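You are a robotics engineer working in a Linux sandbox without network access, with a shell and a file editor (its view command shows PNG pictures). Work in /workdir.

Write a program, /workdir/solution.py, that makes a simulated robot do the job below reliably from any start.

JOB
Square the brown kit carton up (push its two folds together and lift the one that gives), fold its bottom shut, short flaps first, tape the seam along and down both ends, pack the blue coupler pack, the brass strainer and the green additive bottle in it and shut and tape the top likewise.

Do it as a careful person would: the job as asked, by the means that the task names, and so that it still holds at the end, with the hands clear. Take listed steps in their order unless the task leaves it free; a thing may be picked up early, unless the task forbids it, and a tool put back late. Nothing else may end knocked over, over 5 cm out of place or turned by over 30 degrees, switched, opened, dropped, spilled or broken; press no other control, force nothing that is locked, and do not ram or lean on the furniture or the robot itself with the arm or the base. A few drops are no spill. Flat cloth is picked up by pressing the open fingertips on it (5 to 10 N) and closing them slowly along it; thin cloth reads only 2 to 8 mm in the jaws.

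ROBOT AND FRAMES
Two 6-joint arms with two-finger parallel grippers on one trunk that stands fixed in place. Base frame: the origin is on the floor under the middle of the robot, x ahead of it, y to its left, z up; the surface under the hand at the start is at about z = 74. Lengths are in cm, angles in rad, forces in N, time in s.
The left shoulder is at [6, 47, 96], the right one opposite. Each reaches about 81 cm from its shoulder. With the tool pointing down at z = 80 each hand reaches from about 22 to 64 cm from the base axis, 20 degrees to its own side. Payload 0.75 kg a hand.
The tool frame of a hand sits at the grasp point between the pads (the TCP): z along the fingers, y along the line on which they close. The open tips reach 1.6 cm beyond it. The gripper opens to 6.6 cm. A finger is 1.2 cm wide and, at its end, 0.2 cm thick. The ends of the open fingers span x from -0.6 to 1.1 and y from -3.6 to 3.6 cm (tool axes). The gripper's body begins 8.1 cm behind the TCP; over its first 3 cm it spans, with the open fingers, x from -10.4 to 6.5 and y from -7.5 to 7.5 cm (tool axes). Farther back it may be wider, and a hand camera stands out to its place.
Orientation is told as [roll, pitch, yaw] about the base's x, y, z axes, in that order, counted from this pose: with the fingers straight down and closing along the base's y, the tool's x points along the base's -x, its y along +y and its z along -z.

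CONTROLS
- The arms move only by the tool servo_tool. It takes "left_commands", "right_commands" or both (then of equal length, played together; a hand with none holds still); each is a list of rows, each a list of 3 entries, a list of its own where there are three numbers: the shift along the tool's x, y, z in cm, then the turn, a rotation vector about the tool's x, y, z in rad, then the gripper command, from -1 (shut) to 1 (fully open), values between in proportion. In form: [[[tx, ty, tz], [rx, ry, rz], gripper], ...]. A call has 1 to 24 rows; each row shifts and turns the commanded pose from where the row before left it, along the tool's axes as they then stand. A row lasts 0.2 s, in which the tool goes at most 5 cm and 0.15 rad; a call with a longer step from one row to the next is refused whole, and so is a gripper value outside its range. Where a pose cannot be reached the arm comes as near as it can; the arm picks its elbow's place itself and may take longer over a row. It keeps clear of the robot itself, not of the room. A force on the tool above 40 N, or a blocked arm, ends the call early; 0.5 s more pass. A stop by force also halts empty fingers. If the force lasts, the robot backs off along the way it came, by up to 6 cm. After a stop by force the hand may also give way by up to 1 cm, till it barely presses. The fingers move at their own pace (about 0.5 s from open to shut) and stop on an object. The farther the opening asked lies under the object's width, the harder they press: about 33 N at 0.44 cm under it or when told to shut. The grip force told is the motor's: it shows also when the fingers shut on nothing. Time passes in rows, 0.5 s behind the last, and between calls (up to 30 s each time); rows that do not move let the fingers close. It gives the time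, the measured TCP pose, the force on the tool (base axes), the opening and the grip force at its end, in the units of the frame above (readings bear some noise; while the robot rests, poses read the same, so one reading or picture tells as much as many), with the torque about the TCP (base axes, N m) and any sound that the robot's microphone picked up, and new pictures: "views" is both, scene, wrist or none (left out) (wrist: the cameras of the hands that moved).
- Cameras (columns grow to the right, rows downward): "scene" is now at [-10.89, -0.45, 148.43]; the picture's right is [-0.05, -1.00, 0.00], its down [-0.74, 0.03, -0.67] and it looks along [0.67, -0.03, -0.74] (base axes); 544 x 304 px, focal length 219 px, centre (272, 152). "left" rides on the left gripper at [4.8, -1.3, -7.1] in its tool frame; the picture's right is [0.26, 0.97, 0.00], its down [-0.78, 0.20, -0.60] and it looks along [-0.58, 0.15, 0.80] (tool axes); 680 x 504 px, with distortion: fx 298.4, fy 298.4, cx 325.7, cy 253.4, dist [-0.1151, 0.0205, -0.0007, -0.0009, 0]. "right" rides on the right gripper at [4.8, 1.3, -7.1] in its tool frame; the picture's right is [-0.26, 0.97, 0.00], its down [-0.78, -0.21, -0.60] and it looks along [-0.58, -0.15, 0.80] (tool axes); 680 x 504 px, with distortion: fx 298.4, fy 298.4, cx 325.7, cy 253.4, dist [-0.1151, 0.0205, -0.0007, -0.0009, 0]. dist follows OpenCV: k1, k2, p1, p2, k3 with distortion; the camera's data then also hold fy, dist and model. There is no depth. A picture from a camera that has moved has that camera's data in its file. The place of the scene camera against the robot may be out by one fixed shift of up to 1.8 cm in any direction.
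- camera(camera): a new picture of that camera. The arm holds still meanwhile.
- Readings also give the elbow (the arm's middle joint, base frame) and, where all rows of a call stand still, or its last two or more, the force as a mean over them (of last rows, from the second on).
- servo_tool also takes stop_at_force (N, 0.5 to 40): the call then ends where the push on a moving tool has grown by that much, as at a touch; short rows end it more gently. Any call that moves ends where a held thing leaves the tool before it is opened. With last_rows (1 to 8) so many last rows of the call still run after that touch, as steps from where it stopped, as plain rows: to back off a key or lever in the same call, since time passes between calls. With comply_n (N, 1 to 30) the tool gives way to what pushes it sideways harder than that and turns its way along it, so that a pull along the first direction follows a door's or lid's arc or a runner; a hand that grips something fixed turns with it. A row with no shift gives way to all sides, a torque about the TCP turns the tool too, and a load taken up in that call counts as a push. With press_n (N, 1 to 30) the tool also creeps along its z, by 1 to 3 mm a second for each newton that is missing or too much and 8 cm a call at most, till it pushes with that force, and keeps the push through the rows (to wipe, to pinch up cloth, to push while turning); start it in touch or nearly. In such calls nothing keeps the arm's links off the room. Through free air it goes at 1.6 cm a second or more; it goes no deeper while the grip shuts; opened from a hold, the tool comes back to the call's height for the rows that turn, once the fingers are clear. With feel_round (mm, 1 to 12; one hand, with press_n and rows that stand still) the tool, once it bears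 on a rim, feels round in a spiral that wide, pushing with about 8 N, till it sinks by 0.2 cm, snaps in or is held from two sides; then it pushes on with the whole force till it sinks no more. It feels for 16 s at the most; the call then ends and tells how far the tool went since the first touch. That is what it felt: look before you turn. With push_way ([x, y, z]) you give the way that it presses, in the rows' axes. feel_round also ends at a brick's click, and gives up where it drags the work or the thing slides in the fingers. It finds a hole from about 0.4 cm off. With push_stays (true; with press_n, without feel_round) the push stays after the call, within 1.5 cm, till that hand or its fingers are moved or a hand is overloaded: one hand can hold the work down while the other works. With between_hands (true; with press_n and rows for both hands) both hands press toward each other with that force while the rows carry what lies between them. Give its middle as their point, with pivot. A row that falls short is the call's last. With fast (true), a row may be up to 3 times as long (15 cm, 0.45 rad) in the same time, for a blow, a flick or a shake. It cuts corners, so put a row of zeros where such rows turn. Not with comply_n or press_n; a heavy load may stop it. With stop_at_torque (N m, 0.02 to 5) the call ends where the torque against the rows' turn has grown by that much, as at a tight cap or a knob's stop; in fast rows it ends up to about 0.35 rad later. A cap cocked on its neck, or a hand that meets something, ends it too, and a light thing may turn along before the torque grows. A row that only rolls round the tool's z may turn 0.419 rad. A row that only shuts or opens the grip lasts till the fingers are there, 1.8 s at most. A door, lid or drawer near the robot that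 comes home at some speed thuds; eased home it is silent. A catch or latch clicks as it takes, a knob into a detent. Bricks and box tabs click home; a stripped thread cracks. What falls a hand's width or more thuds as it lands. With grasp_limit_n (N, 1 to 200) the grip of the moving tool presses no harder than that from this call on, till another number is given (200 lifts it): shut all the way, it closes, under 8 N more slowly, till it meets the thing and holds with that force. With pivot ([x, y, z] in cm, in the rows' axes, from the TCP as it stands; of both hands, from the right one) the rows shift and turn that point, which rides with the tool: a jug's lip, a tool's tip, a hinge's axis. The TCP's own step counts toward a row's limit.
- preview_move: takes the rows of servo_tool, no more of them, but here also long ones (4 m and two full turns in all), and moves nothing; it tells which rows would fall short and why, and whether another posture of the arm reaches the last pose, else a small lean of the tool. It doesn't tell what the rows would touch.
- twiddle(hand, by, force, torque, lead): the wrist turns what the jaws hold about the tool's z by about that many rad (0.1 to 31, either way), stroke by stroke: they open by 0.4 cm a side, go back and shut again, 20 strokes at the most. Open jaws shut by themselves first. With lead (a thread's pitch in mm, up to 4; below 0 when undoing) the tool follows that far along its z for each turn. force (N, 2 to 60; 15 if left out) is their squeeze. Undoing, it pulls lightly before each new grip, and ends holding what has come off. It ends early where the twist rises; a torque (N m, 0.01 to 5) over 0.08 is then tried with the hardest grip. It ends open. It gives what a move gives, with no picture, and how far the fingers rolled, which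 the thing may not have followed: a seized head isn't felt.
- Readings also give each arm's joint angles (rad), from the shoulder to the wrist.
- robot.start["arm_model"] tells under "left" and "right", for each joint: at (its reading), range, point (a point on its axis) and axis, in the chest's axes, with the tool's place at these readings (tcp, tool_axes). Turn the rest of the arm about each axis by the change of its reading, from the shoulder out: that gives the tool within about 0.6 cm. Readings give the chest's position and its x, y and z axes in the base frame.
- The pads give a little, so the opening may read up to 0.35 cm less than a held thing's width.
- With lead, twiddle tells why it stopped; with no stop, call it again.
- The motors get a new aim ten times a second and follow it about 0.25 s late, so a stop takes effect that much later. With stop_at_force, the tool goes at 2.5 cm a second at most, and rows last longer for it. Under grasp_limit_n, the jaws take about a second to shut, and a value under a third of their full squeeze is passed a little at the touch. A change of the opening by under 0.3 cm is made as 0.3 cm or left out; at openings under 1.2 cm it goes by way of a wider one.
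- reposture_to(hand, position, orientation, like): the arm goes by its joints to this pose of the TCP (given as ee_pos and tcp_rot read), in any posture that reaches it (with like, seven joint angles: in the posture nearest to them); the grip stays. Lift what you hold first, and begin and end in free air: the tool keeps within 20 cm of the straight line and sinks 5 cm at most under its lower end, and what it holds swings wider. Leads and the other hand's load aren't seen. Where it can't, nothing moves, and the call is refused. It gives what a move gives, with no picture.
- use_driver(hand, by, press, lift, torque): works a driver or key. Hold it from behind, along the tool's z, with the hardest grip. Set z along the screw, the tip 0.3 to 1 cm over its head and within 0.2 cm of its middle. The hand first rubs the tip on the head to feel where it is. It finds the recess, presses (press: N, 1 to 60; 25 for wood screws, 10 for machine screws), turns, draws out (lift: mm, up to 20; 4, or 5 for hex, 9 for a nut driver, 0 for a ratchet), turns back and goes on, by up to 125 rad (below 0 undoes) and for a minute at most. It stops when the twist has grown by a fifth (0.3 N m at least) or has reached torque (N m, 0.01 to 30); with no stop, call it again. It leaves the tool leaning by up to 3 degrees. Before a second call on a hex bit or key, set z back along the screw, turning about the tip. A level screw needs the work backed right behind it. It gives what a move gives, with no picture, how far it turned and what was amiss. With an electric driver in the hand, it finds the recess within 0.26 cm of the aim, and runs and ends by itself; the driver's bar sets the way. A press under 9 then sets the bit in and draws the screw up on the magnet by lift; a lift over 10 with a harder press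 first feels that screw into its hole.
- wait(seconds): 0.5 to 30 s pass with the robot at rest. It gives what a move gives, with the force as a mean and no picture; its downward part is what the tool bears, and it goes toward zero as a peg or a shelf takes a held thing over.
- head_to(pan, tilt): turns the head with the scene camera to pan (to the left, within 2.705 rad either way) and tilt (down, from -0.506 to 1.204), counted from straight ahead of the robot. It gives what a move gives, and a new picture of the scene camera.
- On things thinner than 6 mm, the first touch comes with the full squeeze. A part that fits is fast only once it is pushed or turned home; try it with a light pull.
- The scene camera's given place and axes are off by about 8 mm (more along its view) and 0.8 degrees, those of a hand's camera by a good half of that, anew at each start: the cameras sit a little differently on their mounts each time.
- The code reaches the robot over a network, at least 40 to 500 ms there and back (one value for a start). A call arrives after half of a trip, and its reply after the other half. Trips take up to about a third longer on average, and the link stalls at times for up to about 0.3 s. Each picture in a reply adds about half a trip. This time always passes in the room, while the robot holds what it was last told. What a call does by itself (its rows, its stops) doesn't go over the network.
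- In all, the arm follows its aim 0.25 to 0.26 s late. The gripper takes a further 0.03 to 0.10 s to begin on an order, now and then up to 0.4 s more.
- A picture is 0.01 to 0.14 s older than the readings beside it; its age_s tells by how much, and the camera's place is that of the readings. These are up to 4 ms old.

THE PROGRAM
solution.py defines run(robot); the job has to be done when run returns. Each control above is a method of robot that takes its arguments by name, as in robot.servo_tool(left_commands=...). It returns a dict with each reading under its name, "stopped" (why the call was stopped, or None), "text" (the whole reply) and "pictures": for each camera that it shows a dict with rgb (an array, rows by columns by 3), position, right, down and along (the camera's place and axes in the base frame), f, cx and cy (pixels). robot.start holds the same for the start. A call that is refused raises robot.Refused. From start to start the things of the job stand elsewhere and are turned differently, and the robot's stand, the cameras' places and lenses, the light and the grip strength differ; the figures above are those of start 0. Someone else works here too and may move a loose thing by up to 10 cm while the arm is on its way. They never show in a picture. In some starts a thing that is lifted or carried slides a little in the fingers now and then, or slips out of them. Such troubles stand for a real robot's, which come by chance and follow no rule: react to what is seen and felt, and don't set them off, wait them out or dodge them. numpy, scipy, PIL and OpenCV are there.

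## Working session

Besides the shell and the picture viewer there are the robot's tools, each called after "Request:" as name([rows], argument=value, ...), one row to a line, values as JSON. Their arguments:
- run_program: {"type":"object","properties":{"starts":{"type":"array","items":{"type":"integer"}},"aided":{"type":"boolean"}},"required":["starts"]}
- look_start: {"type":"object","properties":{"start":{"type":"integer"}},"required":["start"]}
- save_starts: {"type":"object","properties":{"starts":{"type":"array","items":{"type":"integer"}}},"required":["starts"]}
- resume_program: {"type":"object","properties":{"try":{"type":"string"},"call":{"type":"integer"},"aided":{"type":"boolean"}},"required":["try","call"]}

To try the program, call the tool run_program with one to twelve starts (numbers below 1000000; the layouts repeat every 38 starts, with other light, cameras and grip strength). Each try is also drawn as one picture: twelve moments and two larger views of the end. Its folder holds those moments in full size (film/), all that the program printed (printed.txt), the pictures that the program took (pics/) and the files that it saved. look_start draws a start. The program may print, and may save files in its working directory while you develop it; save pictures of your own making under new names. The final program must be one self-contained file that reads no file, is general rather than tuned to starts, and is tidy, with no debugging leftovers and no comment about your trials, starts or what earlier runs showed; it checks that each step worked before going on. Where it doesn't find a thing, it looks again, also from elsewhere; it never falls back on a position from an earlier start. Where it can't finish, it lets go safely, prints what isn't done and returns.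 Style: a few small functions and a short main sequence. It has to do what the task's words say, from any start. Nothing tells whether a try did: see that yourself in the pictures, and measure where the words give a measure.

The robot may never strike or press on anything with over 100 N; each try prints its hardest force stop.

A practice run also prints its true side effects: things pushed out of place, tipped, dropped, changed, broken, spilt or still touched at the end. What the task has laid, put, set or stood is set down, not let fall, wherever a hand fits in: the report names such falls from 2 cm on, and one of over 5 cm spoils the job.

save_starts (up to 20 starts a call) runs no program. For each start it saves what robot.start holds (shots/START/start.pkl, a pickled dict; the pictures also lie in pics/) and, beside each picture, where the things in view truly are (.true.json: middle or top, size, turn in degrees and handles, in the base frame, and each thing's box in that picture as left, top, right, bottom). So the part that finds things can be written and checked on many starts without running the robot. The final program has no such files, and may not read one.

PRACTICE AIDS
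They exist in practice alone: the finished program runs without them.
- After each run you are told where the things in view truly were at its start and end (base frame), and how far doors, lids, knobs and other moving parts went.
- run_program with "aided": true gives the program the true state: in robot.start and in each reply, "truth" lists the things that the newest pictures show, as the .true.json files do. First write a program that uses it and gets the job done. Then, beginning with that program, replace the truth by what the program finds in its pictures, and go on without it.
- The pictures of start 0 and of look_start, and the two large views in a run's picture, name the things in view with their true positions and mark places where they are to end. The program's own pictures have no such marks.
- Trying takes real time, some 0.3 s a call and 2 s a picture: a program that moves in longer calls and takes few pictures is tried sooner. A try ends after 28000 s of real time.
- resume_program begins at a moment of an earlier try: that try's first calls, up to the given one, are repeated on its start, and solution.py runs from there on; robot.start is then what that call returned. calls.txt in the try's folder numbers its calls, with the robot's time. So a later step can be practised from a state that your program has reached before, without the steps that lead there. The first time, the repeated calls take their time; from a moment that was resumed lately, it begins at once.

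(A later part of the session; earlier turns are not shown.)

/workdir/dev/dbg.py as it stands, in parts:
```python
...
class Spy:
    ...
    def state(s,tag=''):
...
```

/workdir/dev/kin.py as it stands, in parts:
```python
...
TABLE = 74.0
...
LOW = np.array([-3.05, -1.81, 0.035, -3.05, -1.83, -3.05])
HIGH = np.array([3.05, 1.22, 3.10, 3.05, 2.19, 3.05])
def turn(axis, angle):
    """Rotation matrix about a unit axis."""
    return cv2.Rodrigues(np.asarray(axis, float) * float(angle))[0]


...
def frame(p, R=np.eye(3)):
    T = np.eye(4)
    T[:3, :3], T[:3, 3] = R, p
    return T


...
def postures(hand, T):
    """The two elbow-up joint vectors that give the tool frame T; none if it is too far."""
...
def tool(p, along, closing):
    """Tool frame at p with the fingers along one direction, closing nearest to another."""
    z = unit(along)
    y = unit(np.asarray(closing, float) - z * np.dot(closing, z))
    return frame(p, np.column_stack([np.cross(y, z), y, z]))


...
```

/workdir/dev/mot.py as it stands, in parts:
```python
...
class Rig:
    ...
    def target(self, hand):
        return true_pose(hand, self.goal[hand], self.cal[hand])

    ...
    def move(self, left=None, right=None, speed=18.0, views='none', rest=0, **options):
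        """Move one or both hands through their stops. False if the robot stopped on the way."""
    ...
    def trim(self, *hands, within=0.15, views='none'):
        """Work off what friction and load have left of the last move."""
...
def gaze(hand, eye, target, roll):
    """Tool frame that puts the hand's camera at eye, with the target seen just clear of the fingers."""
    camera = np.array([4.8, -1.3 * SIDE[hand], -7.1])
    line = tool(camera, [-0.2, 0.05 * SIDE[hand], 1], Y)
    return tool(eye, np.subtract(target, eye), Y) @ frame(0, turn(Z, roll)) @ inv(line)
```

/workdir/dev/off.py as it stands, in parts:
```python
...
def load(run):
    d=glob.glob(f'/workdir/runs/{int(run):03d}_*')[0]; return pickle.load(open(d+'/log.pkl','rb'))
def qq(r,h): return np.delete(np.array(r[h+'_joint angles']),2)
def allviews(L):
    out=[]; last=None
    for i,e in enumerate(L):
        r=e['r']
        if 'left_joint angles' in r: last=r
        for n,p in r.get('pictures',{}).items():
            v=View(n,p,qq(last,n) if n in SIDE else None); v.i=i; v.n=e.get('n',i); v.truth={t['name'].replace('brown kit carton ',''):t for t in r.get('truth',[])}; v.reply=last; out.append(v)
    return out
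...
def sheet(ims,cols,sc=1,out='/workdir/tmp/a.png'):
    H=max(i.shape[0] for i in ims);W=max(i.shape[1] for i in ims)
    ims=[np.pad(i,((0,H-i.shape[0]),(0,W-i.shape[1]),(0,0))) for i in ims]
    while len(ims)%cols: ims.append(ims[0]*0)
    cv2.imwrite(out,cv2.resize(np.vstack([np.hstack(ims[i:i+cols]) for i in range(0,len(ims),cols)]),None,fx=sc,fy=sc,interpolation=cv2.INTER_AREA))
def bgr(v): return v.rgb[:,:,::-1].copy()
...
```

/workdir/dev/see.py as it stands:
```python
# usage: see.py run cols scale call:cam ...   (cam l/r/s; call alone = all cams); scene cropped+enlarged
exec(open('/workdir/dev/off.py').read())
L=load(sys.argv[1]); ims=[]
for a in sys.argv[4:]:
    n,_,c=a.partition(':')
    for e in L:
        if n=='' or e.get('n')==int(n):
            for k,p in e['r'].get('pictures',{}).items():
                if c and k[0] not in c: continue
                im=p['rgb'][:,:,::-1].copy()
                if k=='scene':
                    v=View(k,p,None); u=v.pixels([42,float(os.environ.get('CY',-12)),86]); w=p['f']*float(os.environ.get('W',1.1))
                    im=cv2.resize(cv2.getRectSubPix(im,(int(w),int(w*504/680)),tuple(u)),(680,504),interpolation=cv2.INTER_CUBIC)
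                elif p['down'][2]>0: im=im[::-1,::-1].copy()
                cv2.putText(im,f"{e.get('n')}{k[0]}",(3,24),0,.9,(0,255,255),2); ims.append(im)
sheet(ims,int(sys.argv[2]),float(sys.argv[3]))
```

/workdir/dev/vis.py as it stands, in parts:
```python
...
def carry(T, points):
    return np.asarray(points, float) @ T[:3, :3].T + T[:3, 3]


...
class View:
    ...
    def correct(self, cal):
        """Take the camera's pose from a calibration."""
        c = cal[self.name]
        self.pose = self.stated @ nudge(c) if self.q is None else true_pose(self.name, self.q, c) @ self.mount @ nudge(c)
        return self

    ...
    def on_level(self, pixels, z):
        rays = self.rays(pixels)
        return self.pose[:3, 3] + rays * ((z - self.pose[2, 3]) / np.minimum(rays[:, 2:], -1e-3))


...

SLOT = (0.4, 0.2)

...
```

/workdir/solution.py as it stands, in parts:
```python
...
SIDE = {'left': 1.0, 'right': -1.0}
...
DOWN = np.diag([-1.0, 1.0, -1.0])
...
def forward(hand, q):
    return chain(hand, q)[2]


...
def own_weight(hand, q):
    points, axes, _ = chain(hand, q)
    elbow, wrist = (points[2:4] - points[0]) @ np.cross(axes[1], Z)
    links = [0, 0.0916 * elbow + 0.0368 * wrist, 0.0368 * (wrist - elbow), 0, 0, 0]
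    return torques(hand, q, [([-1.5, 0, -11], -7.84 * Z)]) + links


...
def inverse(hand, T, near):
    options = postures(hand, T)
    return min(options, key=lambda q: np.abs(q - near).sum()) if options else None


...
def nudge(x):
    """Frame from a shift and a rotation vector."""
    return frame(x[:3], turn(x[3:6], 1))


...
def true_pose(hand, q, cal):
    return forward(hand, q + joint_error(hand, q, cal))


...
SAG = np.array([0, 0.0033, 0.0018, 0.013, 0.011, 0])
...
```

```bash
cd /workdir; cat > dev/e4.py <<'E'
def main(rig,spy):
    x,y,yaw=rig.place; F=frame([x,y,TABLE],turn(Z,yaw)); print(rig.place)
    def G(h,eye,tg):
        best=None
        for roll in np.arange(-3.1,3.2,.1):
            T=gaze(h,carry(F,eye),carry(F,tg),roll)
            low=carry(T,[[0,3.6,1.6],[0,-3.6,1.6]]+[[a,b,c] for a in(-10.4,6.5) for b in(-7.5,7.5) for c in(-8.1,-12)])[:,2].min()
            for q in postures(h,T):
                if (q>LOW+.1).all() and (q<HIGH-.1).all() and q[4]>.2 and low>76:
                    c=np.abs(q-rig.goal[h]).sum()
                    if best is None or c<best[0]: best=c,q
        return best[1]
    for l,r in [(([4,-10,13],[4,-9,1]),([26,-6,13],[26,-5.5,1])),(([-11,-6,13],[-11,-5.5,1]),([32,-8,11],[26,-6,1])),(([-17,-9,11],[-11,-6,0.5]),([25,-18,11],[25,-12,1]))]:
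        rig.move(left=G('left',*l),right=G('right',*r),views='wrist',rest=1); spy.state()
E
./mk -r 8 11 e4
```

```text
resume runs/008_start19 11
```

Request:
resume_program(try="008_start19", call=11, aided=true)

```text
start 19: the program ran to its end; ended at 48 s after 4 calls; force stops 0; side effects: none; picture: runs/012_start19/film.png
truly, at the start (base frame, cm): brown kit carton middle [40.0, -7.5, 74.2], turned -90.0 degrees; blue coupler pack middle [53.9, 27.3, 75.7], turned -37.0 degrees; brown kit carton inside top [35.0, -7.5, 81.8], turned -90.0 degrees; brass strainer middle [57.4, 8.2, 75.2], turned 121.0 degrees; green additive bottle middle [30.4, 18.5, 77.9], turned 127.0 degrees; brown kit carton left bottom flap middle [31.0, -4.0, 74.8], turned to 0.0 degrees (shut 90.0, open 0.0); brown kit carton front bottom flap middle [30.6, -7.5, 74.2], turned to 0.0 degrees (shut 90.0, open 0.0); brown kit carton back bottom flap middle [30.6, -22.5, 75.1], turned to 0.0 degrees (shut 90.0, open 0.0); brown kit carton left wall middle [40.0, -4.0, 74.8], turned to 2.0 degrees (shut 90.0, open 0.0); brown kit carton back wall middle [40.0, -22.5, 75.1], turned to 178.0 degrees (shut 90.0, open 0.0); brown kit carton left top flap middle [49.0, -4.0, 74.8], turned to 0.0 degrees (shut 90.0, open 0.0); brown kit carton front top flap middle [49.4, -7.5, 74.2], turned to 0.0 degrees (shut 90.0, open 0.0); brown kit carton back top flap middle [49.4, -22.5, 75.1], turned to 0.0 degrees (shut 90.0, open 0.0)
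truly, at the end (base frame, cm): brown kit carton middle [40.0, -7.5, 74.2], turned -90.0 degrees; blue coupler pack middle [53.9, 27.3, 75.7], turned -37.0 degrees; brown kit carton inside top [35.0, -7.5, 81.8], turned -90.0 degrees; brass strainer middle [57.4, 8.2, 75.2], turned 121.0 degrees; green additive bottle middle [30.4, 18.5, 77.9], turned 127.0 degrees; brown kit carton back bottom flap middle [30.6, -22.5, 75.1], turned to 0.0 degrees (shut 90.0, open 0.0); brown kit carton left bottom flap middle [31.0, -4.0, 74.8], turned to 0.0 degrees (shut 90.0, open 0.0); brown kit carton left wall middle [40.0, -4.0, 74.8], turned to 2.0 degrees (shut 90.0, open 0.0); brown kit carton front bottom flap middle [30.6, -7.5, 74.2], turned to 0.0 degrees (shut 90.0, open 0.0); brown kit carton back wall middle [40.0, -22.5, 75.1], turned to 178.0 degrees (shut 90.0, open 0.0); brown kit carton left top flap middle [49.0, -4.0, 74.8], turned to 0.0 degrees (shut 90.0, open 0.0); brown kit carton front top flap middle [49.4, -7.5, 74.2], turned to 0.0 degrees (shut 90.0, open 0.0); brown kit carton back top flap middle [49.4, -22.5, 75.1], turned to 0.0 degrees (shut 90.0, open 0.0); red tape gun middle [41.4, -48.8, 76.9], turned 5.0 degrees
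truly, parts that move: brown kit carton left bottom flap turns from 90 (shut) to 0 (open) degrees: 0 at the start, 0 to 0 on the way, 0 at the end; brown kit carton front bottom flap turns from 90 (shut) to 0 (open) degrees: 0 at the start, 0 to 0 on the way, 0 at the end; brown kit carton back bottom flap turns from 90 (shut) to 0 (open) degrees: 0 at the start, 0 to 0 on the way, 0 at the end; brown kit carton left wall turns from 90 (shut) to 0 (open) degrees: 2 at the start, 2 to 2 on the way, 2 at the end; brown kit carton back wall turns from 90 (shut) to 0 (open) degrees: 178 at the start, 178 to 178 on the way, 178 at the end; brown kit carton left top flap turns from 90 (shut) to 0 (open) degrees: 0 at the start, 0 to 0 on the way, 0 at the end; brown kit carton front top flap turns from 90 (shut) to 0 (open) degrees: 0 at the start, 0 to 0 on the way, 0 at the end; brown kit carton back top flap turns from 90 (shut) to 0 (open) degrees: 0 at the start, 0 to 0 on the way, 0 at the end
[40.51 -7.44 -1.57]
13  lew=2 ton[40.0, -7.5, 74.2] y-90 t0 |l [29.  -9.4 79.7] e[-0.  -0.1  0.5] F[-3.  7.  1.] w6.60 |r [ 32.3 -31.1  78.8] e[ 0.  -0.1 -0.1] F[ 0. -0.  1.] w6.60
14  lew=2 riw=2 ton[40.0, -7.5, 74.2] y-90 t0 |l [32.3  5.8 78.9] e[-0.1  0.3 -0.3] F[ 2. -3. -2.] w6.60 |r [ 36.4 -33.2  80.4] e[ 0.4 -0.   0.3] F[-1.  1. -1.] w6.60
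15  lew=2 ton[40.0, -7.5, 74.2] y-90 t0 |l [33.9  3.2 80.2] e[-0.   0.1 -0.1] F[ 1. -3. -2.] w6.60 |r [ 28.7 -29.9  79.5] e[ 0.1 -0.1  0.1] F[ 3.  3. -2.] w6.60
```

```bash
cd /workdir; python3 dev/see.py 12 3 1 13 14 15
```

```text
(no output)
```

View /workdir/tmp/a.png

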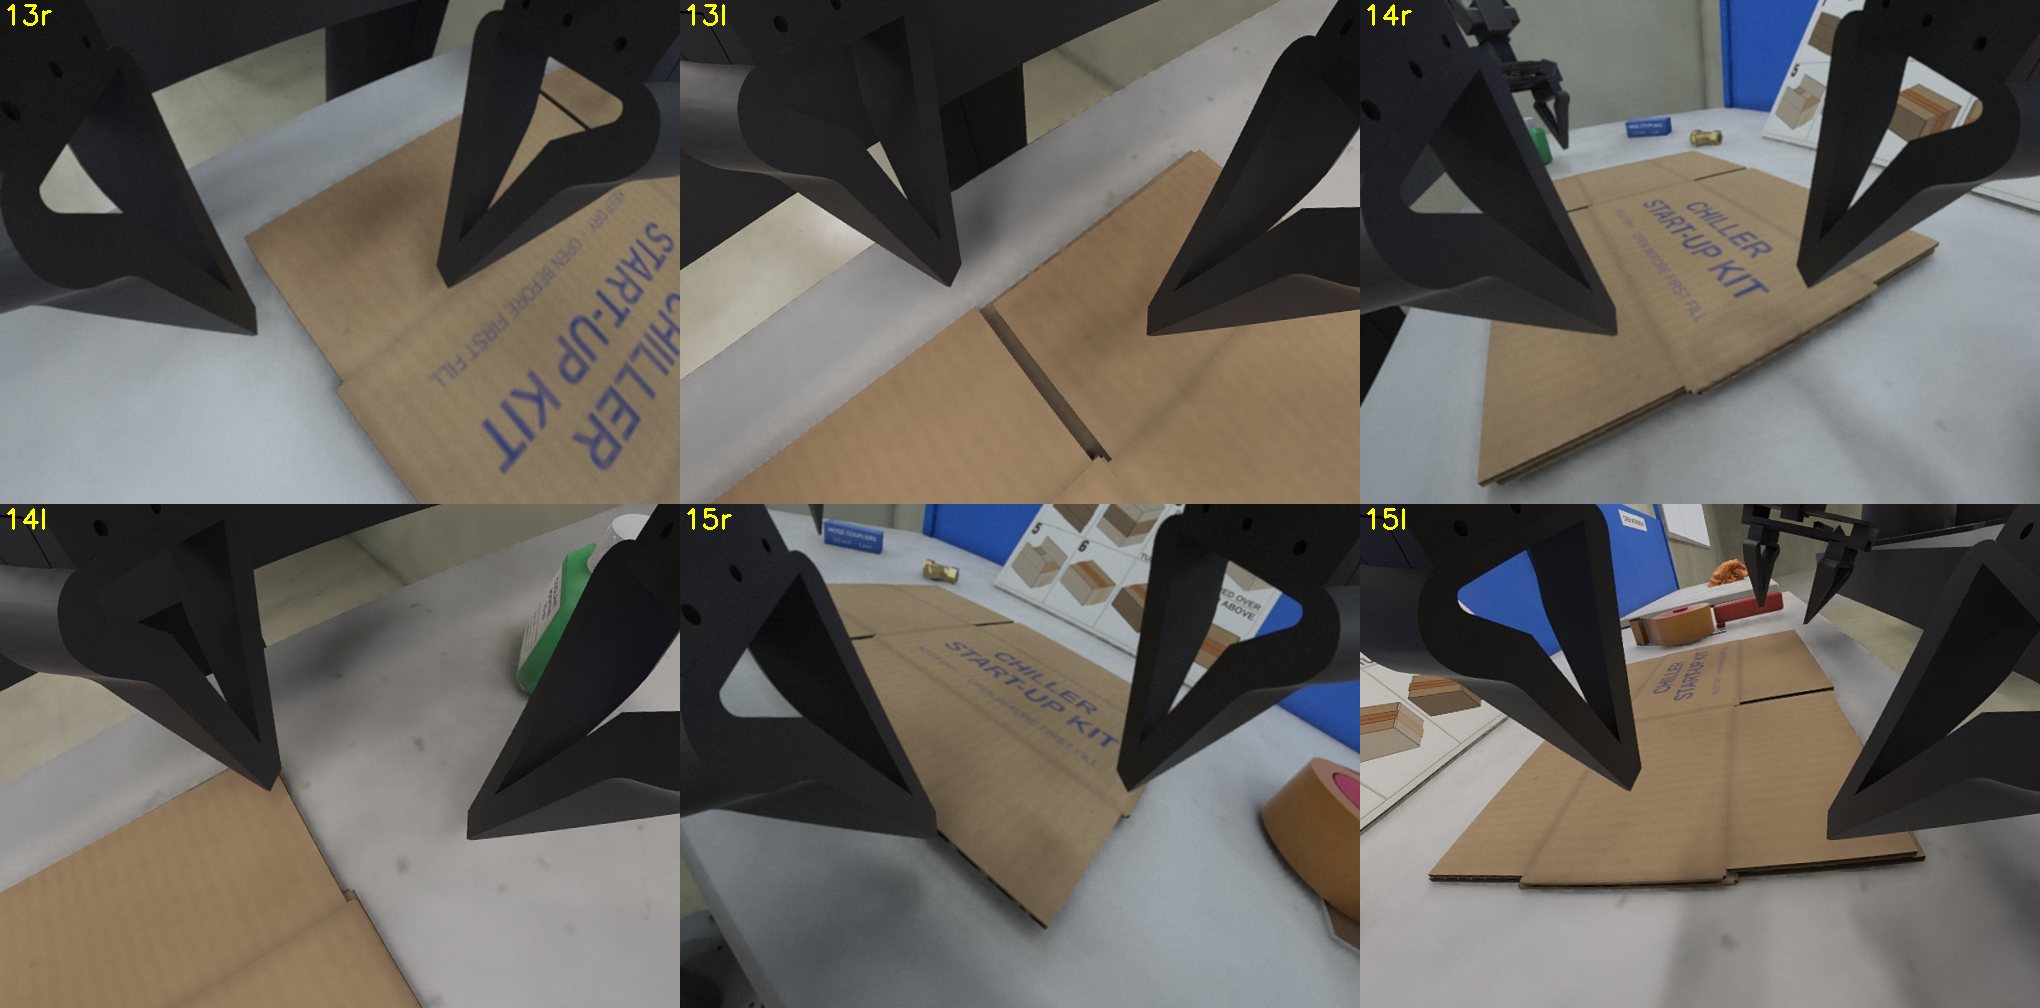

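```bash
cd /workdir; cat > tmp/z.py <<'E'
exec(open('dev/off.py').read())
L=load(12); V={(v.n,v.name[0]):v.correct(L[-1]['rig']['cal']) for v in allviews(L)}
x,y,yaw=L[-1]['rig']['place']; F=frame([x,y,TABLE],turn(Z,yaw))
ims=[]
for k,c in [((14,'l'),(348,392)),((14,'r'),(335,390)),((15,'l'),(370,372)),((13,'l'),(420,455)),((15,'l'),(552,352)),((14,'r'),(135,470))]:
    ims.append(cv2.resize(cv2.getRectSubPix(bgr(V[k]),(60,50),c),None,fx=7,fy=7,interpolation=cv2.INTER_CUBIC))
sheet(ims,3)
def m(k,p,z): print(k,p,carry(inv(F),V[k].on_level([p],TABLE+z)))
m((13,'l'),(298,311),1.22);m((13,'l'),(313,304),1.24);m((13,'l'),(413,459),1.22);m((13,'l'),(430,458),1.24)
m((13,'r'),(245,239),1.24);m((13,'r'),(343,382),1.24);m((13,'r'),(337,387),1.24);m((14,'l'),(356,898),.72);m((14,'l'),(348,902),.72)
E
python3 tmp/z.py
```

```text
(13, 'l') (298, 311) [[ -2.13 -15.45   1.22]]
(13, 'l') (313, 304) [[ -1.27 -15.59   1.24]]
(13, 'l') (413, 459) [[ -4.01 -30.38   1.22]]
(13, 'l') (430, 458) [[ -3.02 -31.14   1.24]]
(13, 'r') (245, 239) [[19.59 -7.12  1.24]]
(13, 'r') (343, 382) [[ 18.03 -16.6    1.24]]
(13, 'r') (337, 387) [[ 17.51 -16.74   1.24]]
(14, 'l') (356, 898) [[-180.25 -325.88    0.72]]
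(14, 'l') (348, 902) [[-158.45 -277.11    0.72]]
```

View /workdir/tmp/a.png

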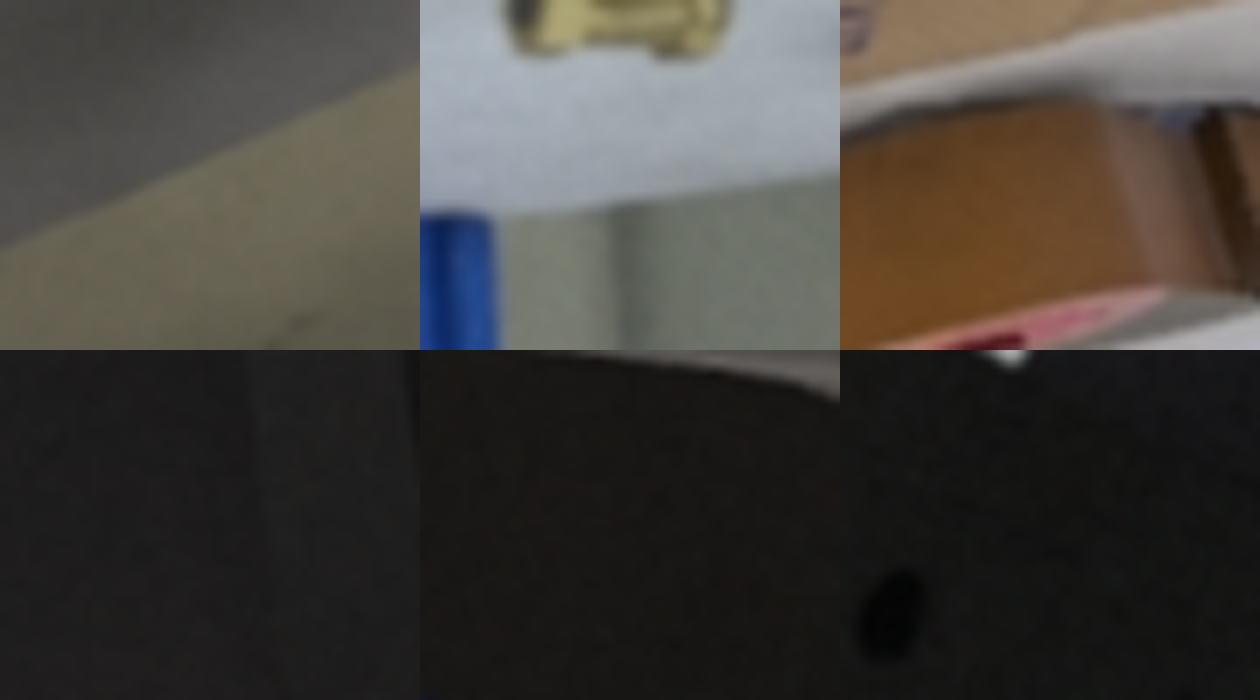

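```bash
cd /workdir; cat > tmp/z.py <<'E'
exec(open('dev/off.py').read())
L=load(12); V={(v.n,v.name[0]):v.correct(L[-1]['rig']['cal']) for v in allviews(L)}
x,y,yaw=L[-1]['rig']['place']; F=frame([x,y,TABLE],turn(Z,yaw))
ims=[]
for k,c in [((14,'l'),(348,392)),((14,'r'),(335,390)),((15,'l'),(370,372)),((13,'l'),(420,455)),((15,'l'),(552,352)),((14,'r'),(135,470))]:
    ims.append(cv2.resize(cv2.getRectSubPix(bgr(V[k])[::-1,::-1].copy(),(60,50),c),None,fx=6,fy=6,interpolation=cv2.INTER_CUBIC))
sheet(ims,3)
def m(k,p,z): print(k,p,carry(inv(F),V[k].on_level([(679-p[0],503-p[1])],TABLE+z)))
m((13,'l'),(298,311),1.22);m((13,'l'),(313,304),1.24);m((13,'l'),(413,459),1.22);m((13,'l'),(430,458),1.24)
m((13,'r'),(245,239),1.24);m((13,'r'),(343,382),1.24);m((13,'r'),(337,387),1.24);m((14,'l'),(356,394),.72);m((14,'l'),(347,398),.72)
E
python3 tmp/z.py
```

```text
(13, 'l') (298, 311) [[  4.52 -13.06   1.22]]
(13, 'l') (313, 304) [[  3.83 -12.91   1.24]]
(13, 'l') (413, 459) [[ 4.36 -5.76  1.22]]
(13, 'l') (430, 458) [[ 3.84 -5.39  1.24]]
(13, 'r') (245, 239) [[ 25.64 -12.99   1.24]]
(13, 'r') (343, 382) [[25.69 -5.72  1.24]]
(13, 'r') (337, 387) [[25.97 -5.71  1.24]]
(14, 'l') (356, 394) [[-10.95  -5.35   0.72]]
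(14, 'l') (347, 398) [[-10.58  -5.39   0.72]]
```

View /workdir/tmp/a.png

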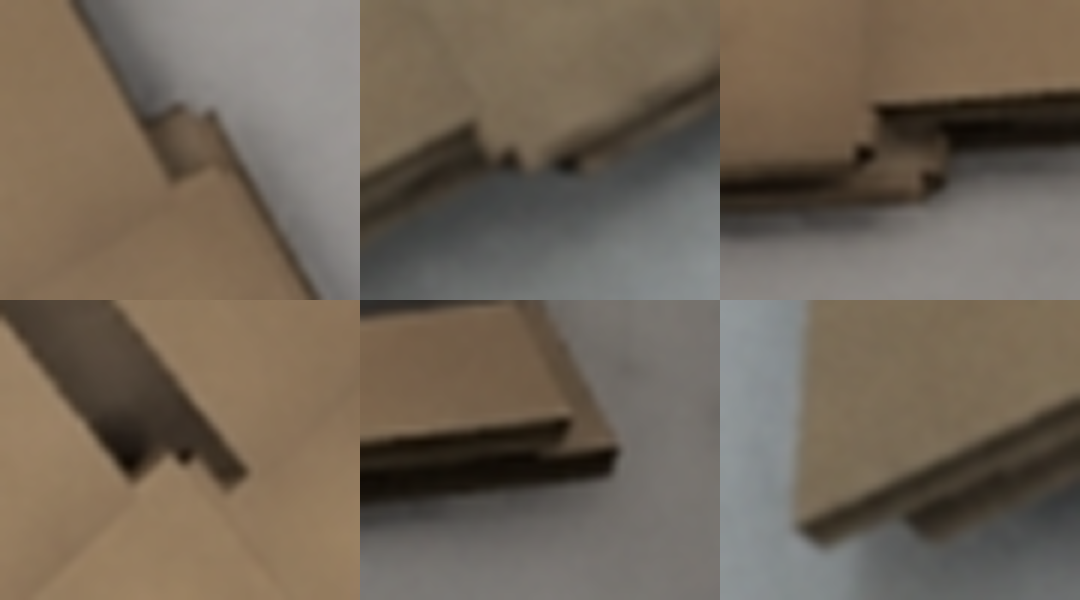

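```bash
cd /workdir; sed -i 's/^SLOT = (0.4, 0.2)/SLOT = (0.35, 0.35)/' dev/vis.py; cat > dev/e5.py <<'E'
def main(rig,spy):
    x,y,yaw=rig.place; F=frame([x,y,TABLE],turn(Z,yaw))
    def Lp(p,lean=15):
        a=np.radians(lean); return F@tool(p,[0,np.sin(a),-np.cos(a)],-X)@frame([0.3,0,-1.6])
    def Rp(p,lean):
        a=np.radians(lean); return F@tool(p,[-np.sin(a),0,-np.cos(a)],-X)@frame([-0.3,3.4,-1.6])
    rig.grip.update(left=0,right=1)
    rig.move(left=[Lp([1,-14.2,6]),Lp([1,-14.2,.95])],right=[Rp([27.5,0,6],45),Rp([27.5,0,.35],45)],speed=10); rig.trim('left','right',within=.1); spy.state()
    rig.move(left=Lp([1,-12.5,.95]),speed=3,rest=1); rig.trim('left',within=.1); spy.state()
    rig.move(left=Lp([1,-12.5,0.1]),speed=2,rest=1,views='both'); spy.state('pin')
    rig.move(right=Rp([25.5,0,.3],45),speed=2,rest=1,views='wrist'); spy.state('ramp')
    for th in (4,7,12,20,28):
        a=np.radians(th)
        rig.move(right=Rp([11+15*np.cos(a)+.36*np.sin(a)-.7,0,15*np.sin(a)-.4],45+th),speed=3,rest=1,views='both' if th in(12,28) else 'none'); spy.state(th)
    rig.move(right=frame(F[:3,0]*5)@rig.target('right'),speed=5,rest=3); spy.state('released')
    rig.move(left=Lp([1,-14.2,6]),views='both'); spy.state('free')
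E
./mk -r 8 11 e5
```

```text
resume runs/008_start19 11
```

Request:
resume_program(try="008_start19", call=11, aided=true)

```text
start 19: the program ran to its end; ended at 61 s after 16 calls; force stops 1, the hardest at 42 N; side effects: none; picture: runs/013_start19/film.png
truly, at the start (base frame, cm): brown kit carton middle [40.0, -7.5, 74.2], turned -90.0 degrees; blue coupler pack middle [53.9, 27.3, 75.7], turned -37.0 degrees; brown kit carton inside top [35.0, -7.5, 81.8], turned -90.0 degrees; brass strainer middle [57.4, 8.2, 75.2], turned 121.0 degrees; green additive bottle middle [30.4, 18.5, 77.9], turned 127.0 degrees; brown kit carton left bottom flap middle [31.0, -4.0, 74.8], turned to 0.0 degrees (shut 90.0, open 0.0); brown kit carton front bottom flap middle [30.6, -7.5, 74.2], turned to 0.0 degrees (shut 90.0, open 0.0); brown kit carton back bottom flap middle [30.6, -22.5, 75.1], turned to 0.0 degrees (shut 90.0, open 0.0); brown kit carton left wall middle [40.0, -4.0, 74.8], turned to 2.0 degrees (shut 90.0, open 0.0); brown kit carton back wall middle [40.0, -22.5, 75.1], turned to 178.0 degrees (shut 90.0, open 0.0); brown kit carton left top flap middle [49.0, -4.0, 74.8], turned to 0.0 degrees (shut 90.0, open 0.0); brown kit carton front top flap middle [49.4, -7.5, 74.2], turned to 0.0 degrees (shut 90.0, open 0.0); brown kit carton back top flap middle [49.4, -22.5, 75.1], turned to 0.0 degrees (shut 90.0, open 0.0)
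truly, at the end (base frame, cm): brown kit carton middle [39.9, -6.9, 74.2], turned -90.0 degrees; blue coupler pack middle [53.9, 27.3, 75.7], turned -37.0 degrees; brown kit carton inside top [34.9, -7.0, 81.9], turned -90.0 degrees; brass strainer middle [57.4, 8.2, 75.2], turned 121.0 degrees; green additive bottle middle [30.4, 18.5, 77.9], turned 127.0 degrees; brown kit carton front bottom flap middle [30.5, -7.0, 74.2], turned to -0.0 degrees (shut 90.0, open 0.0); brown kit carton left bottom flap middle [30.9, -3.5, 74.8], turned to 0.4 degrees (shut 90.0, open 0.0); red tape gun middle [42.0, -49.4, 76.9], turned 4.0 degrees; brown kit carton right wall middle [40.0, -25.4, 74.4], turned to 2.0 degrees (shut 90.0, open 0.0); brown kit carton back bottom flap middle [30.6, -22.0, 75.1], turned to 0.0 degrees (shut 90.0, open 0.0); brown kit carton left wall middle [39.9, -3.4, 74.8], turned to 2.0 degrees (shut 90.0, open 0.0); brown kit carton right top flap middle [49.0, -25.4, 74.4], turned to -0.0 degrees (shut 90.0, open 0.0); brown kit carton back wall middle [40.0, -21.9, 75.1], turned to 178.0 degrees (shut 90.0, open 0.0); brown kit carton right bottom flap middle [31.0, -25.5, 74.4], turned to -0.0 degrees (shut 90.0, open 0.0); brown kit carton back top flap middle [49.4, -21.8, 75.1], turned to 0.0 degrees (shut 90.0, open 0.0); brown kit carton left top flap middle [48.9, -3.3, 74.8], turned to 0.0 degrees (shut 90.0, open 0.0)
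truly, parts that move: brown kit carton left bottom flap turns from 90 (shut) to 0 (open) degrees: 0 at the start, 0 to 0.5 on the way, 0.4 at the end; brown kit carton front bottom flap turns from 90 (shut) to 0 (open) degrees: 0 at the start, 0 to 0 on the way, -0 at the end; brown kit carton back bottom flap turns from 90 (shut) to 0 (open) degrees: 0 at the start, 0 to 0 on the way, 0 at the end; brown kit carton left wall turns from 90 (shut) to 0 (open) degrees: 2 at the start, 2 to 2 on the way, 2 at the end; brown kit carton back wall turns from 90 (shut) to 0 (open) degrees: 178 at the start, 178 to 178 on the way, 178 at the end; brown kit carton left top flap turns from 90 (shut) to 0 (open) degrees: 0 at the start, 0 to 0 on the way, 0 at the end; brown kit carton front top flap turns from 90 (shut) to 0 (open) degrees: 0 at the start, 0 to 0 on the way, 0 at the end; brown kit carton back top flap turns from 90 (shut) to 0 (open) degrees: 0 at the start, 0 to 0 on the way, 0 at the end
y 2.0 cm and 0.0 rad)
  STOPPED 14 stopped in row 2 (right hand): the force on the tool passed its limit at 42 N (the readings are from after the stop); the commanded pose is now the measured one
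  MSG 14 left hand out of reach, approached as far as the arm can row 1 (row 1: the arm would meet the robot's body; short by 2.2 cm and 0.017 rad)
14  gun[41.9, -49.0, 77.2] y4 t9 lew=2 riw=2 ton[40.0, -7.5, 74.2] y-90 t0 |l [25.6 -8.7 78.5] e[0. 0. 0.] F[ 0. -2. -0.] w3.30 |r [ 41.7 -33.6  79.1] e[0. 0. 0.] F[-1.  1.  3.] w6.60
18  gun[42.0, -49.0, 77.2] y4 t8 lew=2 riw=2 ton[40.0, -7.4, 74.2] y-90 t0 |l [27.6 -8.7 76.9] e[ 0.3 -0.2  0.5] F[  2. -11.  13.] w3.38 |r [ 41.7 -33.6  79.1] e[ 0. -0.  0.] F[-2.  0.  3.] w6.60
19 pin gun[42.0, -49.1, 77.2] y4 t8 lew=2 riw=2 ton[40.0, -7.5, 74.2] y-90 t0 |l [27.5 -8.9 77. ] e[ 0.2 -0.4  1.4] F[-1. -2.  8.] w3.25 |r [ 41.7 -33.6  79.1] e[ 0. -0.  0.] F[-1. -0.  3.] w6.60
20 ramp gun[42.0, -49.4, 76.9] y4 t0 lew=2 riw=2 ton[40.0, -7.5, 74.3] y-90 t0 |l [27.5 -8.9 76.9] e[ 0.2 -0.4  1.4] F[-2.  0.  9.] w3.24 |r [ 41.4 -32.2  78.6] e[ 0.5 -0.5  0.8] F[ 1. -6.  8.] w6.58
21 4 gun[42.0, -49.4, 76.9] y4 t0 lew=2 riw=2 ton[39.9, -7.0, 74.2] y-89 t0 |l [27.5 -8.9 76.9] e[ 0.2 -0.4  1.4] F[ 0. -1.  5.] w3.29 |r [ 41.6 -31.9  79. ] e[ 0.7 -0.2  0.7] F[-2. -1.  2.] w6.60
22 7 gun[42.0, -49.4, 76.9] y4 t0 lew=2 riw=2 ton[39.9, -7.0, 74.2] y-89 t0 |l [27.5 -8.9 77. ] e[ 0.2 -0.4  1.4] F[-1. -1.  6.] w3.29 |r [ 41.4 -31.8  79.8] e[0.5 0.1 0.7] F[-2.  1.  1.] w6.60
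23 12 gun[42.0, -49.4, 76.9] y4 t0 lew=2 riw=2 ton[39.9, -7.0, 74.2] y-89 t0 |l [27.5 -8.9 77. ] e[ 0.2 -0.4  1.4] F[-1. -1.  6.] w3.29 |r [ 41.4 -31.9  81.1] e[0.5 0.1 0.7] F[-2.  0.  1.] w6.60
24 20 gun[42.0, -49.4, 76.9] y4 t0 lew=2 riw=2 ton[39.9, -7.0, 74.2] y-89 t0 |l [27.5 -8.9 76.9] e[ 0.2 -0.4  1.4] F[-2. -0.  6.] w3.29 |r [ 41.3 -31.9  83.2] e[0.4 0.1 0.7] F[-4.  1.  2.] w6.60
25 28 gun[42.0, -49.4, 76.9] y4 t0 lew=2 riw=2 ton[39.9, -7.0, 74.2] y-89 t0 |l [27.5 -8.9 76.9] e[ 0.2 -0.4  1.4] F[-1. -0.  6.] w3.29 |r [ 41.2 -31.8  85.1] e[ 0.3 -0.1  0.7] F[-3.  1.  2.] w6.60
26 released gun[42.0, -49.4, 76.9] y4 t0 lew=2 riw=2 ton[39.9, -7.0, 74.2] y-89 t0 |l [27.5 -8.9 76.9] e[ 0.2 -0.4  1.4] F[-1.  0.  6.] w3.29 |r [ 41.2 -36.7  85.2] e[0.3 0.  0.8] F[-3.  1.  1.] w6.60
27 free gun[42.0, -49.4, 76.9] y4 t0 lew=2 riw=2 ton[39.9, -6.9, 74.2] y-90 t0 |l [25.8 -8.7 82.5] e[ 0.2 -0.2  1.1] F[ 3. -8. -1.] w3.30 |r [ 41.3 -36.7  85.1] e[ 0.3 -0.   0.7] F[-3.  2.  1.] w6.60
```

```bash
cd /workdir; cat > dev/e5.py <<'E'
def main(rig,spy):
    x,y,yaw=rig.place; F=frame([x,y,TABLE],turn(Z,yaw))
    def Lp(p,lean=10):
        a=np.radians(lean); return F@tool(p,[0,-np.sin(a),-np.cos(a)],-X)@frame([-0.9,0,-1.6])
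    def Rp(p,lean):
        a=np.radians(lean); return F@tool(p,[-np.sin(a),0,-np.cos(a)],-X)@frame([-0.3,3.4,-1.6])
    rig.grip.update(left=1,right=1)
    rig.move(left=[Lp([0,14.2,6]),Lp([0,14.2,.8])],right=[Rp([27,3,8],22),Rp([27,3,.25],22)],speed=10); rig.trim('left','right',within=.1); spy.state()
    rig.move(left=Lp([0,12.55,.8]),speed=3,rest=1); rig.trim('left',within=.1); spy.state()
    rig.move(left=Lp([0,12.55,0.1]),speed=2,rest=1,views='both'); spy.state('pin')
    rig.move(right=Rp([25.4,3,.25],22),speed=2,rest=1,views='wrist'); spy.state('ramp')
    for th in (4,7,12,20,28):
        a=np.radians(th)
        rig.move(right=Rp([11+15*np.cos(a)+.36*np.sin(a)-.7,3,15*np.sin(a)-.3],22+th),speed=3,rest=1,views='both' if th in(12,28) else 'none'); spy.state(th)
    rig.move(right=frame(F[:3,0]*5)@rig.target('right'),speed=5,rest=3); spy.state('released')
    rig.move(left=Lp([0,14.2,6]),views='both'); spy.state('free')
E
./mk -r 8 11 e5
```

```text
resume runs/008_start19 11
```

Request:
resume_program(try="008_start19", call=11, aided=true)

```text
start 19: the program ran to its end; ended at 33 s after 0 calls; force stops 0; side effects: none; picture: runs/014_start19/film.png
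truly, at the start (base frame, cm): brown kit carton middle [40.0, -7.5, 74.2], turned -90.0 degrees; blue coupler pack middle [53.9, 27.3, 75.7], turned -37.0 degrees; brown kit carton inside top [35.0, -7.5, 81.8], turned -90.0 degrees; brass strainer middle [57.4, 8.2, 75.2], turned 121.0 degrees; green additive bottle middle [30.4, 18.5, 77.9], turned 127.0 degrees; brown kit carton left bottom flap middle [31.0, -4.0, 74.8], turned to 0.0 degrees (shut 90.0, open 0.0); brown kit carton front bottom flap middle [30.6, -7.5, 74.2], turned to 0.0 degrees (shut 90.0, open 0.0); brown kit carton back bottom flap middle [30.6, -22.5, 75.1], turned to 0.0 degrees (shut 90.0, open 0.0); brown kit carton left wall middle [40.0, -4.0, 74.8], turned to 2.0 degrees (shut 90.0, open 0.0); brown kit carton back wall middle [40.0, -22.5, 75.1], turned to 178.0 degrees (shut 90.0, open 0.0); brown kit carton left top flap middle [49.0, -4.0, 74.8], turned to 0.0 degrees (shut 90.0, open 0.0); brown kit carton front top flap middle [49.4, -7.5, 74.2], turned to 0.0 degrees (shut 90.0, open 0.0); brown kit carton back top flap middle [49.4, -22.5, 75.1], turned to 0.0 degrees (shut 90.0, open 0.0)
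truly, at the end (base frame, cm): brown kit carton middle [40.0, -7.5, 74.2], turned -90.0 degrees; blue coupler pack middle [53.9, 27.3, 75.7], turned -37.0 degrees; brown kit carton inside top [35.0, -7.5, 81.8], turned -90.0 degrees; brass strainer middle [57.4, 8.2, 75.2], turned 121.0 degrees; green additive bottle middle [30.4, 18.5, 77.9], turned 127.0 degrees; red tape gun middle [41.4, -48.8, 76.9], turned 5.0 degrees; brown kit carton right wall middle [40.0, -26.0, 74.4], turned to 2.0 degrees (shut 90.0, open 0.0); brown kit carton left wall middle [40.0, -4.0, 74.8], turned to 2.0 degrees (shut 90.0, open 0.0); brown kit carton back wall middle [40.0, -22.5, 75.1], turned to 178.0 degrees (shut 90.0, open 0.0); brown kit carton right top flap middle [49.0, -26.0, 74.4], turned to -0.0 degrees (shut 90.0, open 0.0); brown kit carton left top flap middle [49.0, -4.0, 74.8], turned to 0.0 degrees (shut 90.0, open 0.0); brown kit carton right bottom flap middle [31.0, -26.0, 74.4], turned to -0.0 degrees (shut 90.0, open 0.0); brown kit carton back top flap middle [49.4, -22.5, 75.1], turned to 0.0 degrees (shut 90.0, open 0.0); brown kit carton left bottom flap middle [31.0, -4.0, 74.8], turned to 0.0 degrees (shut 90.0, open 0.0); brown kit carton back bottom flap middle [30.6, -22.5, 75.1], turned to 0.0 degrees (shut 90.0, open 0.0); brown kit carton front top flap middle [49.4, -7.5, 74.2], turned to 0.0 degrees (shut 90.0, open 0.0)
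truly, parts that move: brown kit carton left bottom flap turns from 90 (shut) to 0 (open) degrees: 0 at the start, 0 to 0 on the way, 0 at the end; brown kit carton front bottom flap turns from 90 (shut) to 0 (open) degrees: 0 at the start, 0 to 0 on the way, 0 at the end; brown kit carton back bottom flap turns from 90 (shut) to 0 (open) degrees: 0 at the start, 0 to 0 on the way, 0 at the end; brown kit carton left wall turns from 90 (shut) to 0 (open) degrees: 2 at the start, 2 to 2 on the way, 2 at the end; brown kit carton back wall turns from 90 (shut) to 0 (open) degrees: 178 at the start, 178 to 178 on the way, 178 at the end; brown kit carton left top flap turns from 90 (shut) to 0 (open) degrees: 0 at the start, 0 to 0 on the way, 0 at the end; brown kit carton front top flap turns from 90 (shut) to 0 (open) degrees: 0 at the start, 0 to 0 on the way, 0 at the end; brown kit carton back top flap turns from 90 (shut) to 0 (open) degrees: 0 at the start, 0 to 0 on the way, 0 at the end
Traceback (most recent call last):
  File "solution.py", line 531, in run
    try: main(rig,spy)
         ~~~~^^^^^^^^^
  File "solution.py", line 488, in main
    rig.move(left=[Lp([0,14.2,6]),Lp([0,14.2,.8])],right=[Rp([27,3,8],22),Rp([27,3,.25],22)],speed=10); rig.trim('left','right',within=.1); spy.state()
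    ~~~~~~~~^^^^^^^^^^^^^^^^^^^^^^^^^^^^^^^^^^^^^^^^^^^^^^^^^^^^^^^^^^^^^^^^^^^^^^^^^^^^^^^^^^^^^^^^^^
  File "solution.py", line 373, in move
    paths = {h: np.vstack([p] + [p[-1]] * rest) for h, p in self.plan(stops, speed).items()}
                                                            ~~~~~~~~~^^^^^^^^^^^^^^
  File "solution.py", line 344, in plan
    paths[h].extend(self.track(h, paths[h][-1], s[min(k, len(s) - 1)])[1:])
                    ~~~~~~~~~~^^^^^^^^^^^^^^^^^^^^^^^^^^^^^^^^^^^^^^^^
  File "solution.py", line 336, in track
    path.append(self.solve(hand, blend(start, stop, t), path[-1]))
                ~~~~~~~~~~^^^^^^^^^^^^^^^^^^^^^^^^^^^^^^^^^^^^^^^
  File "solution.py", line 327, in solve
    raise Stuck('the %s hand cannot reach %s' % (hand, T[:3, 3].round(1)))
<run_path>.Stuck: the left hand cannot reach [50.2 -1.5 84.5]
```

```bash
cd /workdir; cat > dev/dry.py <<'E'
# usage: dry.py RUN CALL : runs solution.py on a kinematic fake robot from that moment
exec(open('/workdir/dev/off.py').read())
import runpy,copy
L=load(sys.argv[1]); n=int(sys.argv[2]); e=[e for e in L if e.get('n',0)==n][0]
pics={}
for f in L:
    if f.get('n',0)<=n: pics.update(f['r'].get('pictures',{}))
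class Fake:
    class Refused(Exception): pass
    def __init__(s):
        s.start=s.r=dict(e['r']); s.q={h:qq(s.r,h) for h in SIDE}; s.aim=copy.deepcopy(e['rig']['aim']); s.cal=e['rig']['cal']; s.n=n
    def out(s,names):
        for h in SIDE:
            T=forward(h,s.q[h]); s.r[h+'_joint angles']=list(np.insert(s.q[h],2,0)); s.r[h+'_ee_pos']=list(T[:3,3]); s.r[h+'_tcp_rot']=list(Rotation.from_matrix(T[:3,:3]@DOWN).as_euler('xyz'))
        s.n+=1
        return dict(s.r,stopped=None,pictures={k:pics[k] for k in names if k in pics})
    def servo_tool(s,views='none',**k):
        for h in SIDE:
            w=set()
            for r in k.get(h+'_commands',[]):
                s.aim[h]=s.aim[h]@nudge(np.r_[r[0],r[1]]); q=inverse(h,s.aim[h],s.q[h])
                if q is None: w.add('far'); continue
                s.q[h]=q+SAG*own_weight(h,q); s.r[h+'_grip_width']=(r[2]+1)*3.3
                T=true_pose(h,s.q[h],s.cal[h]); P=carry(T,[[a,b,-8.1] for a,b in((-10.4,2),(-10.4,-2),(6.5,3),(6.5,-3),(2,7.5),(2,-7.5),(-2,7.5),(-2,-7.5))])
                if P[:,2].min()<74.5: w.add('table')
                if ((P[:,0]<20)&(P[:,2]<85)).any(): w.add('plate')
                if ((q<LOW+.02)|(q>HIGH-.02)).any(): w.add('limit%s'%np.flatnonzero((q<LOW+.02)|(q>HIGH-.02)))
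            if w: print('  WARN',s.n+1,h,w)
        return s.out({'none':[],'wrist':[h for h in SIDE if h+'_commands' in k],'scene':['scene'],'both':['scene']+[h for h in SIDE if h+'_commands' in k]}[views])
    def camera(s,camera): return s.out([camera])
    def head_to(s,**k): return s.out(['scene'])
    def wait(s,**k): return s.out([])
os.chdir('/workdir/tmp'); g=runpy.run_path('/workdir/solution.py')
if len(sys.argv)<4: g['Spy'].state=lambda *a:None
g['run'](Fake()); print('dry ok')
E
python3 - <<'E'
s=open('mk').read()
s=s.replace("py_compile.compile('solution.py',doraise=True)","py_compile.compile('solution.py',doraise=True)\nif sys.argv[1:2]==['-r'] and not os.environ.get('NODRY'): sys.stdout.flush(); os.system('python3 dev/dry.py %s %s | tail -25'%tuple(sys.argv[2:4]))")
open('mk','w').write(s)
s=open('dev/e5.py').read()
s=s.replace("lean=10","lean=3").replace("[0,-np.sin(a),-np.cos(a)],-X)@frame([-0.9,0,-1.6])","[0,np.sin(a),-np.cos(a)],-X)@frame([0.3,0,-1.6])").replace("[0,14.2","[-3,-13.8").replace("[0,12.55","[-3,-12.55").replace(",.8]",",.7]")
open('dev/e5.py','w').write(s)
E
./mk -r 8 11 e5
```

```text
resume runs/008_start19 11
  WARN 13 left {'plate'}
  WARN 14 left {'plate'}
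  WARN 15 left {'plate'}
  WARN 16 left {'plate'}
  WARN 17 left {'plate'}
dry ok
```

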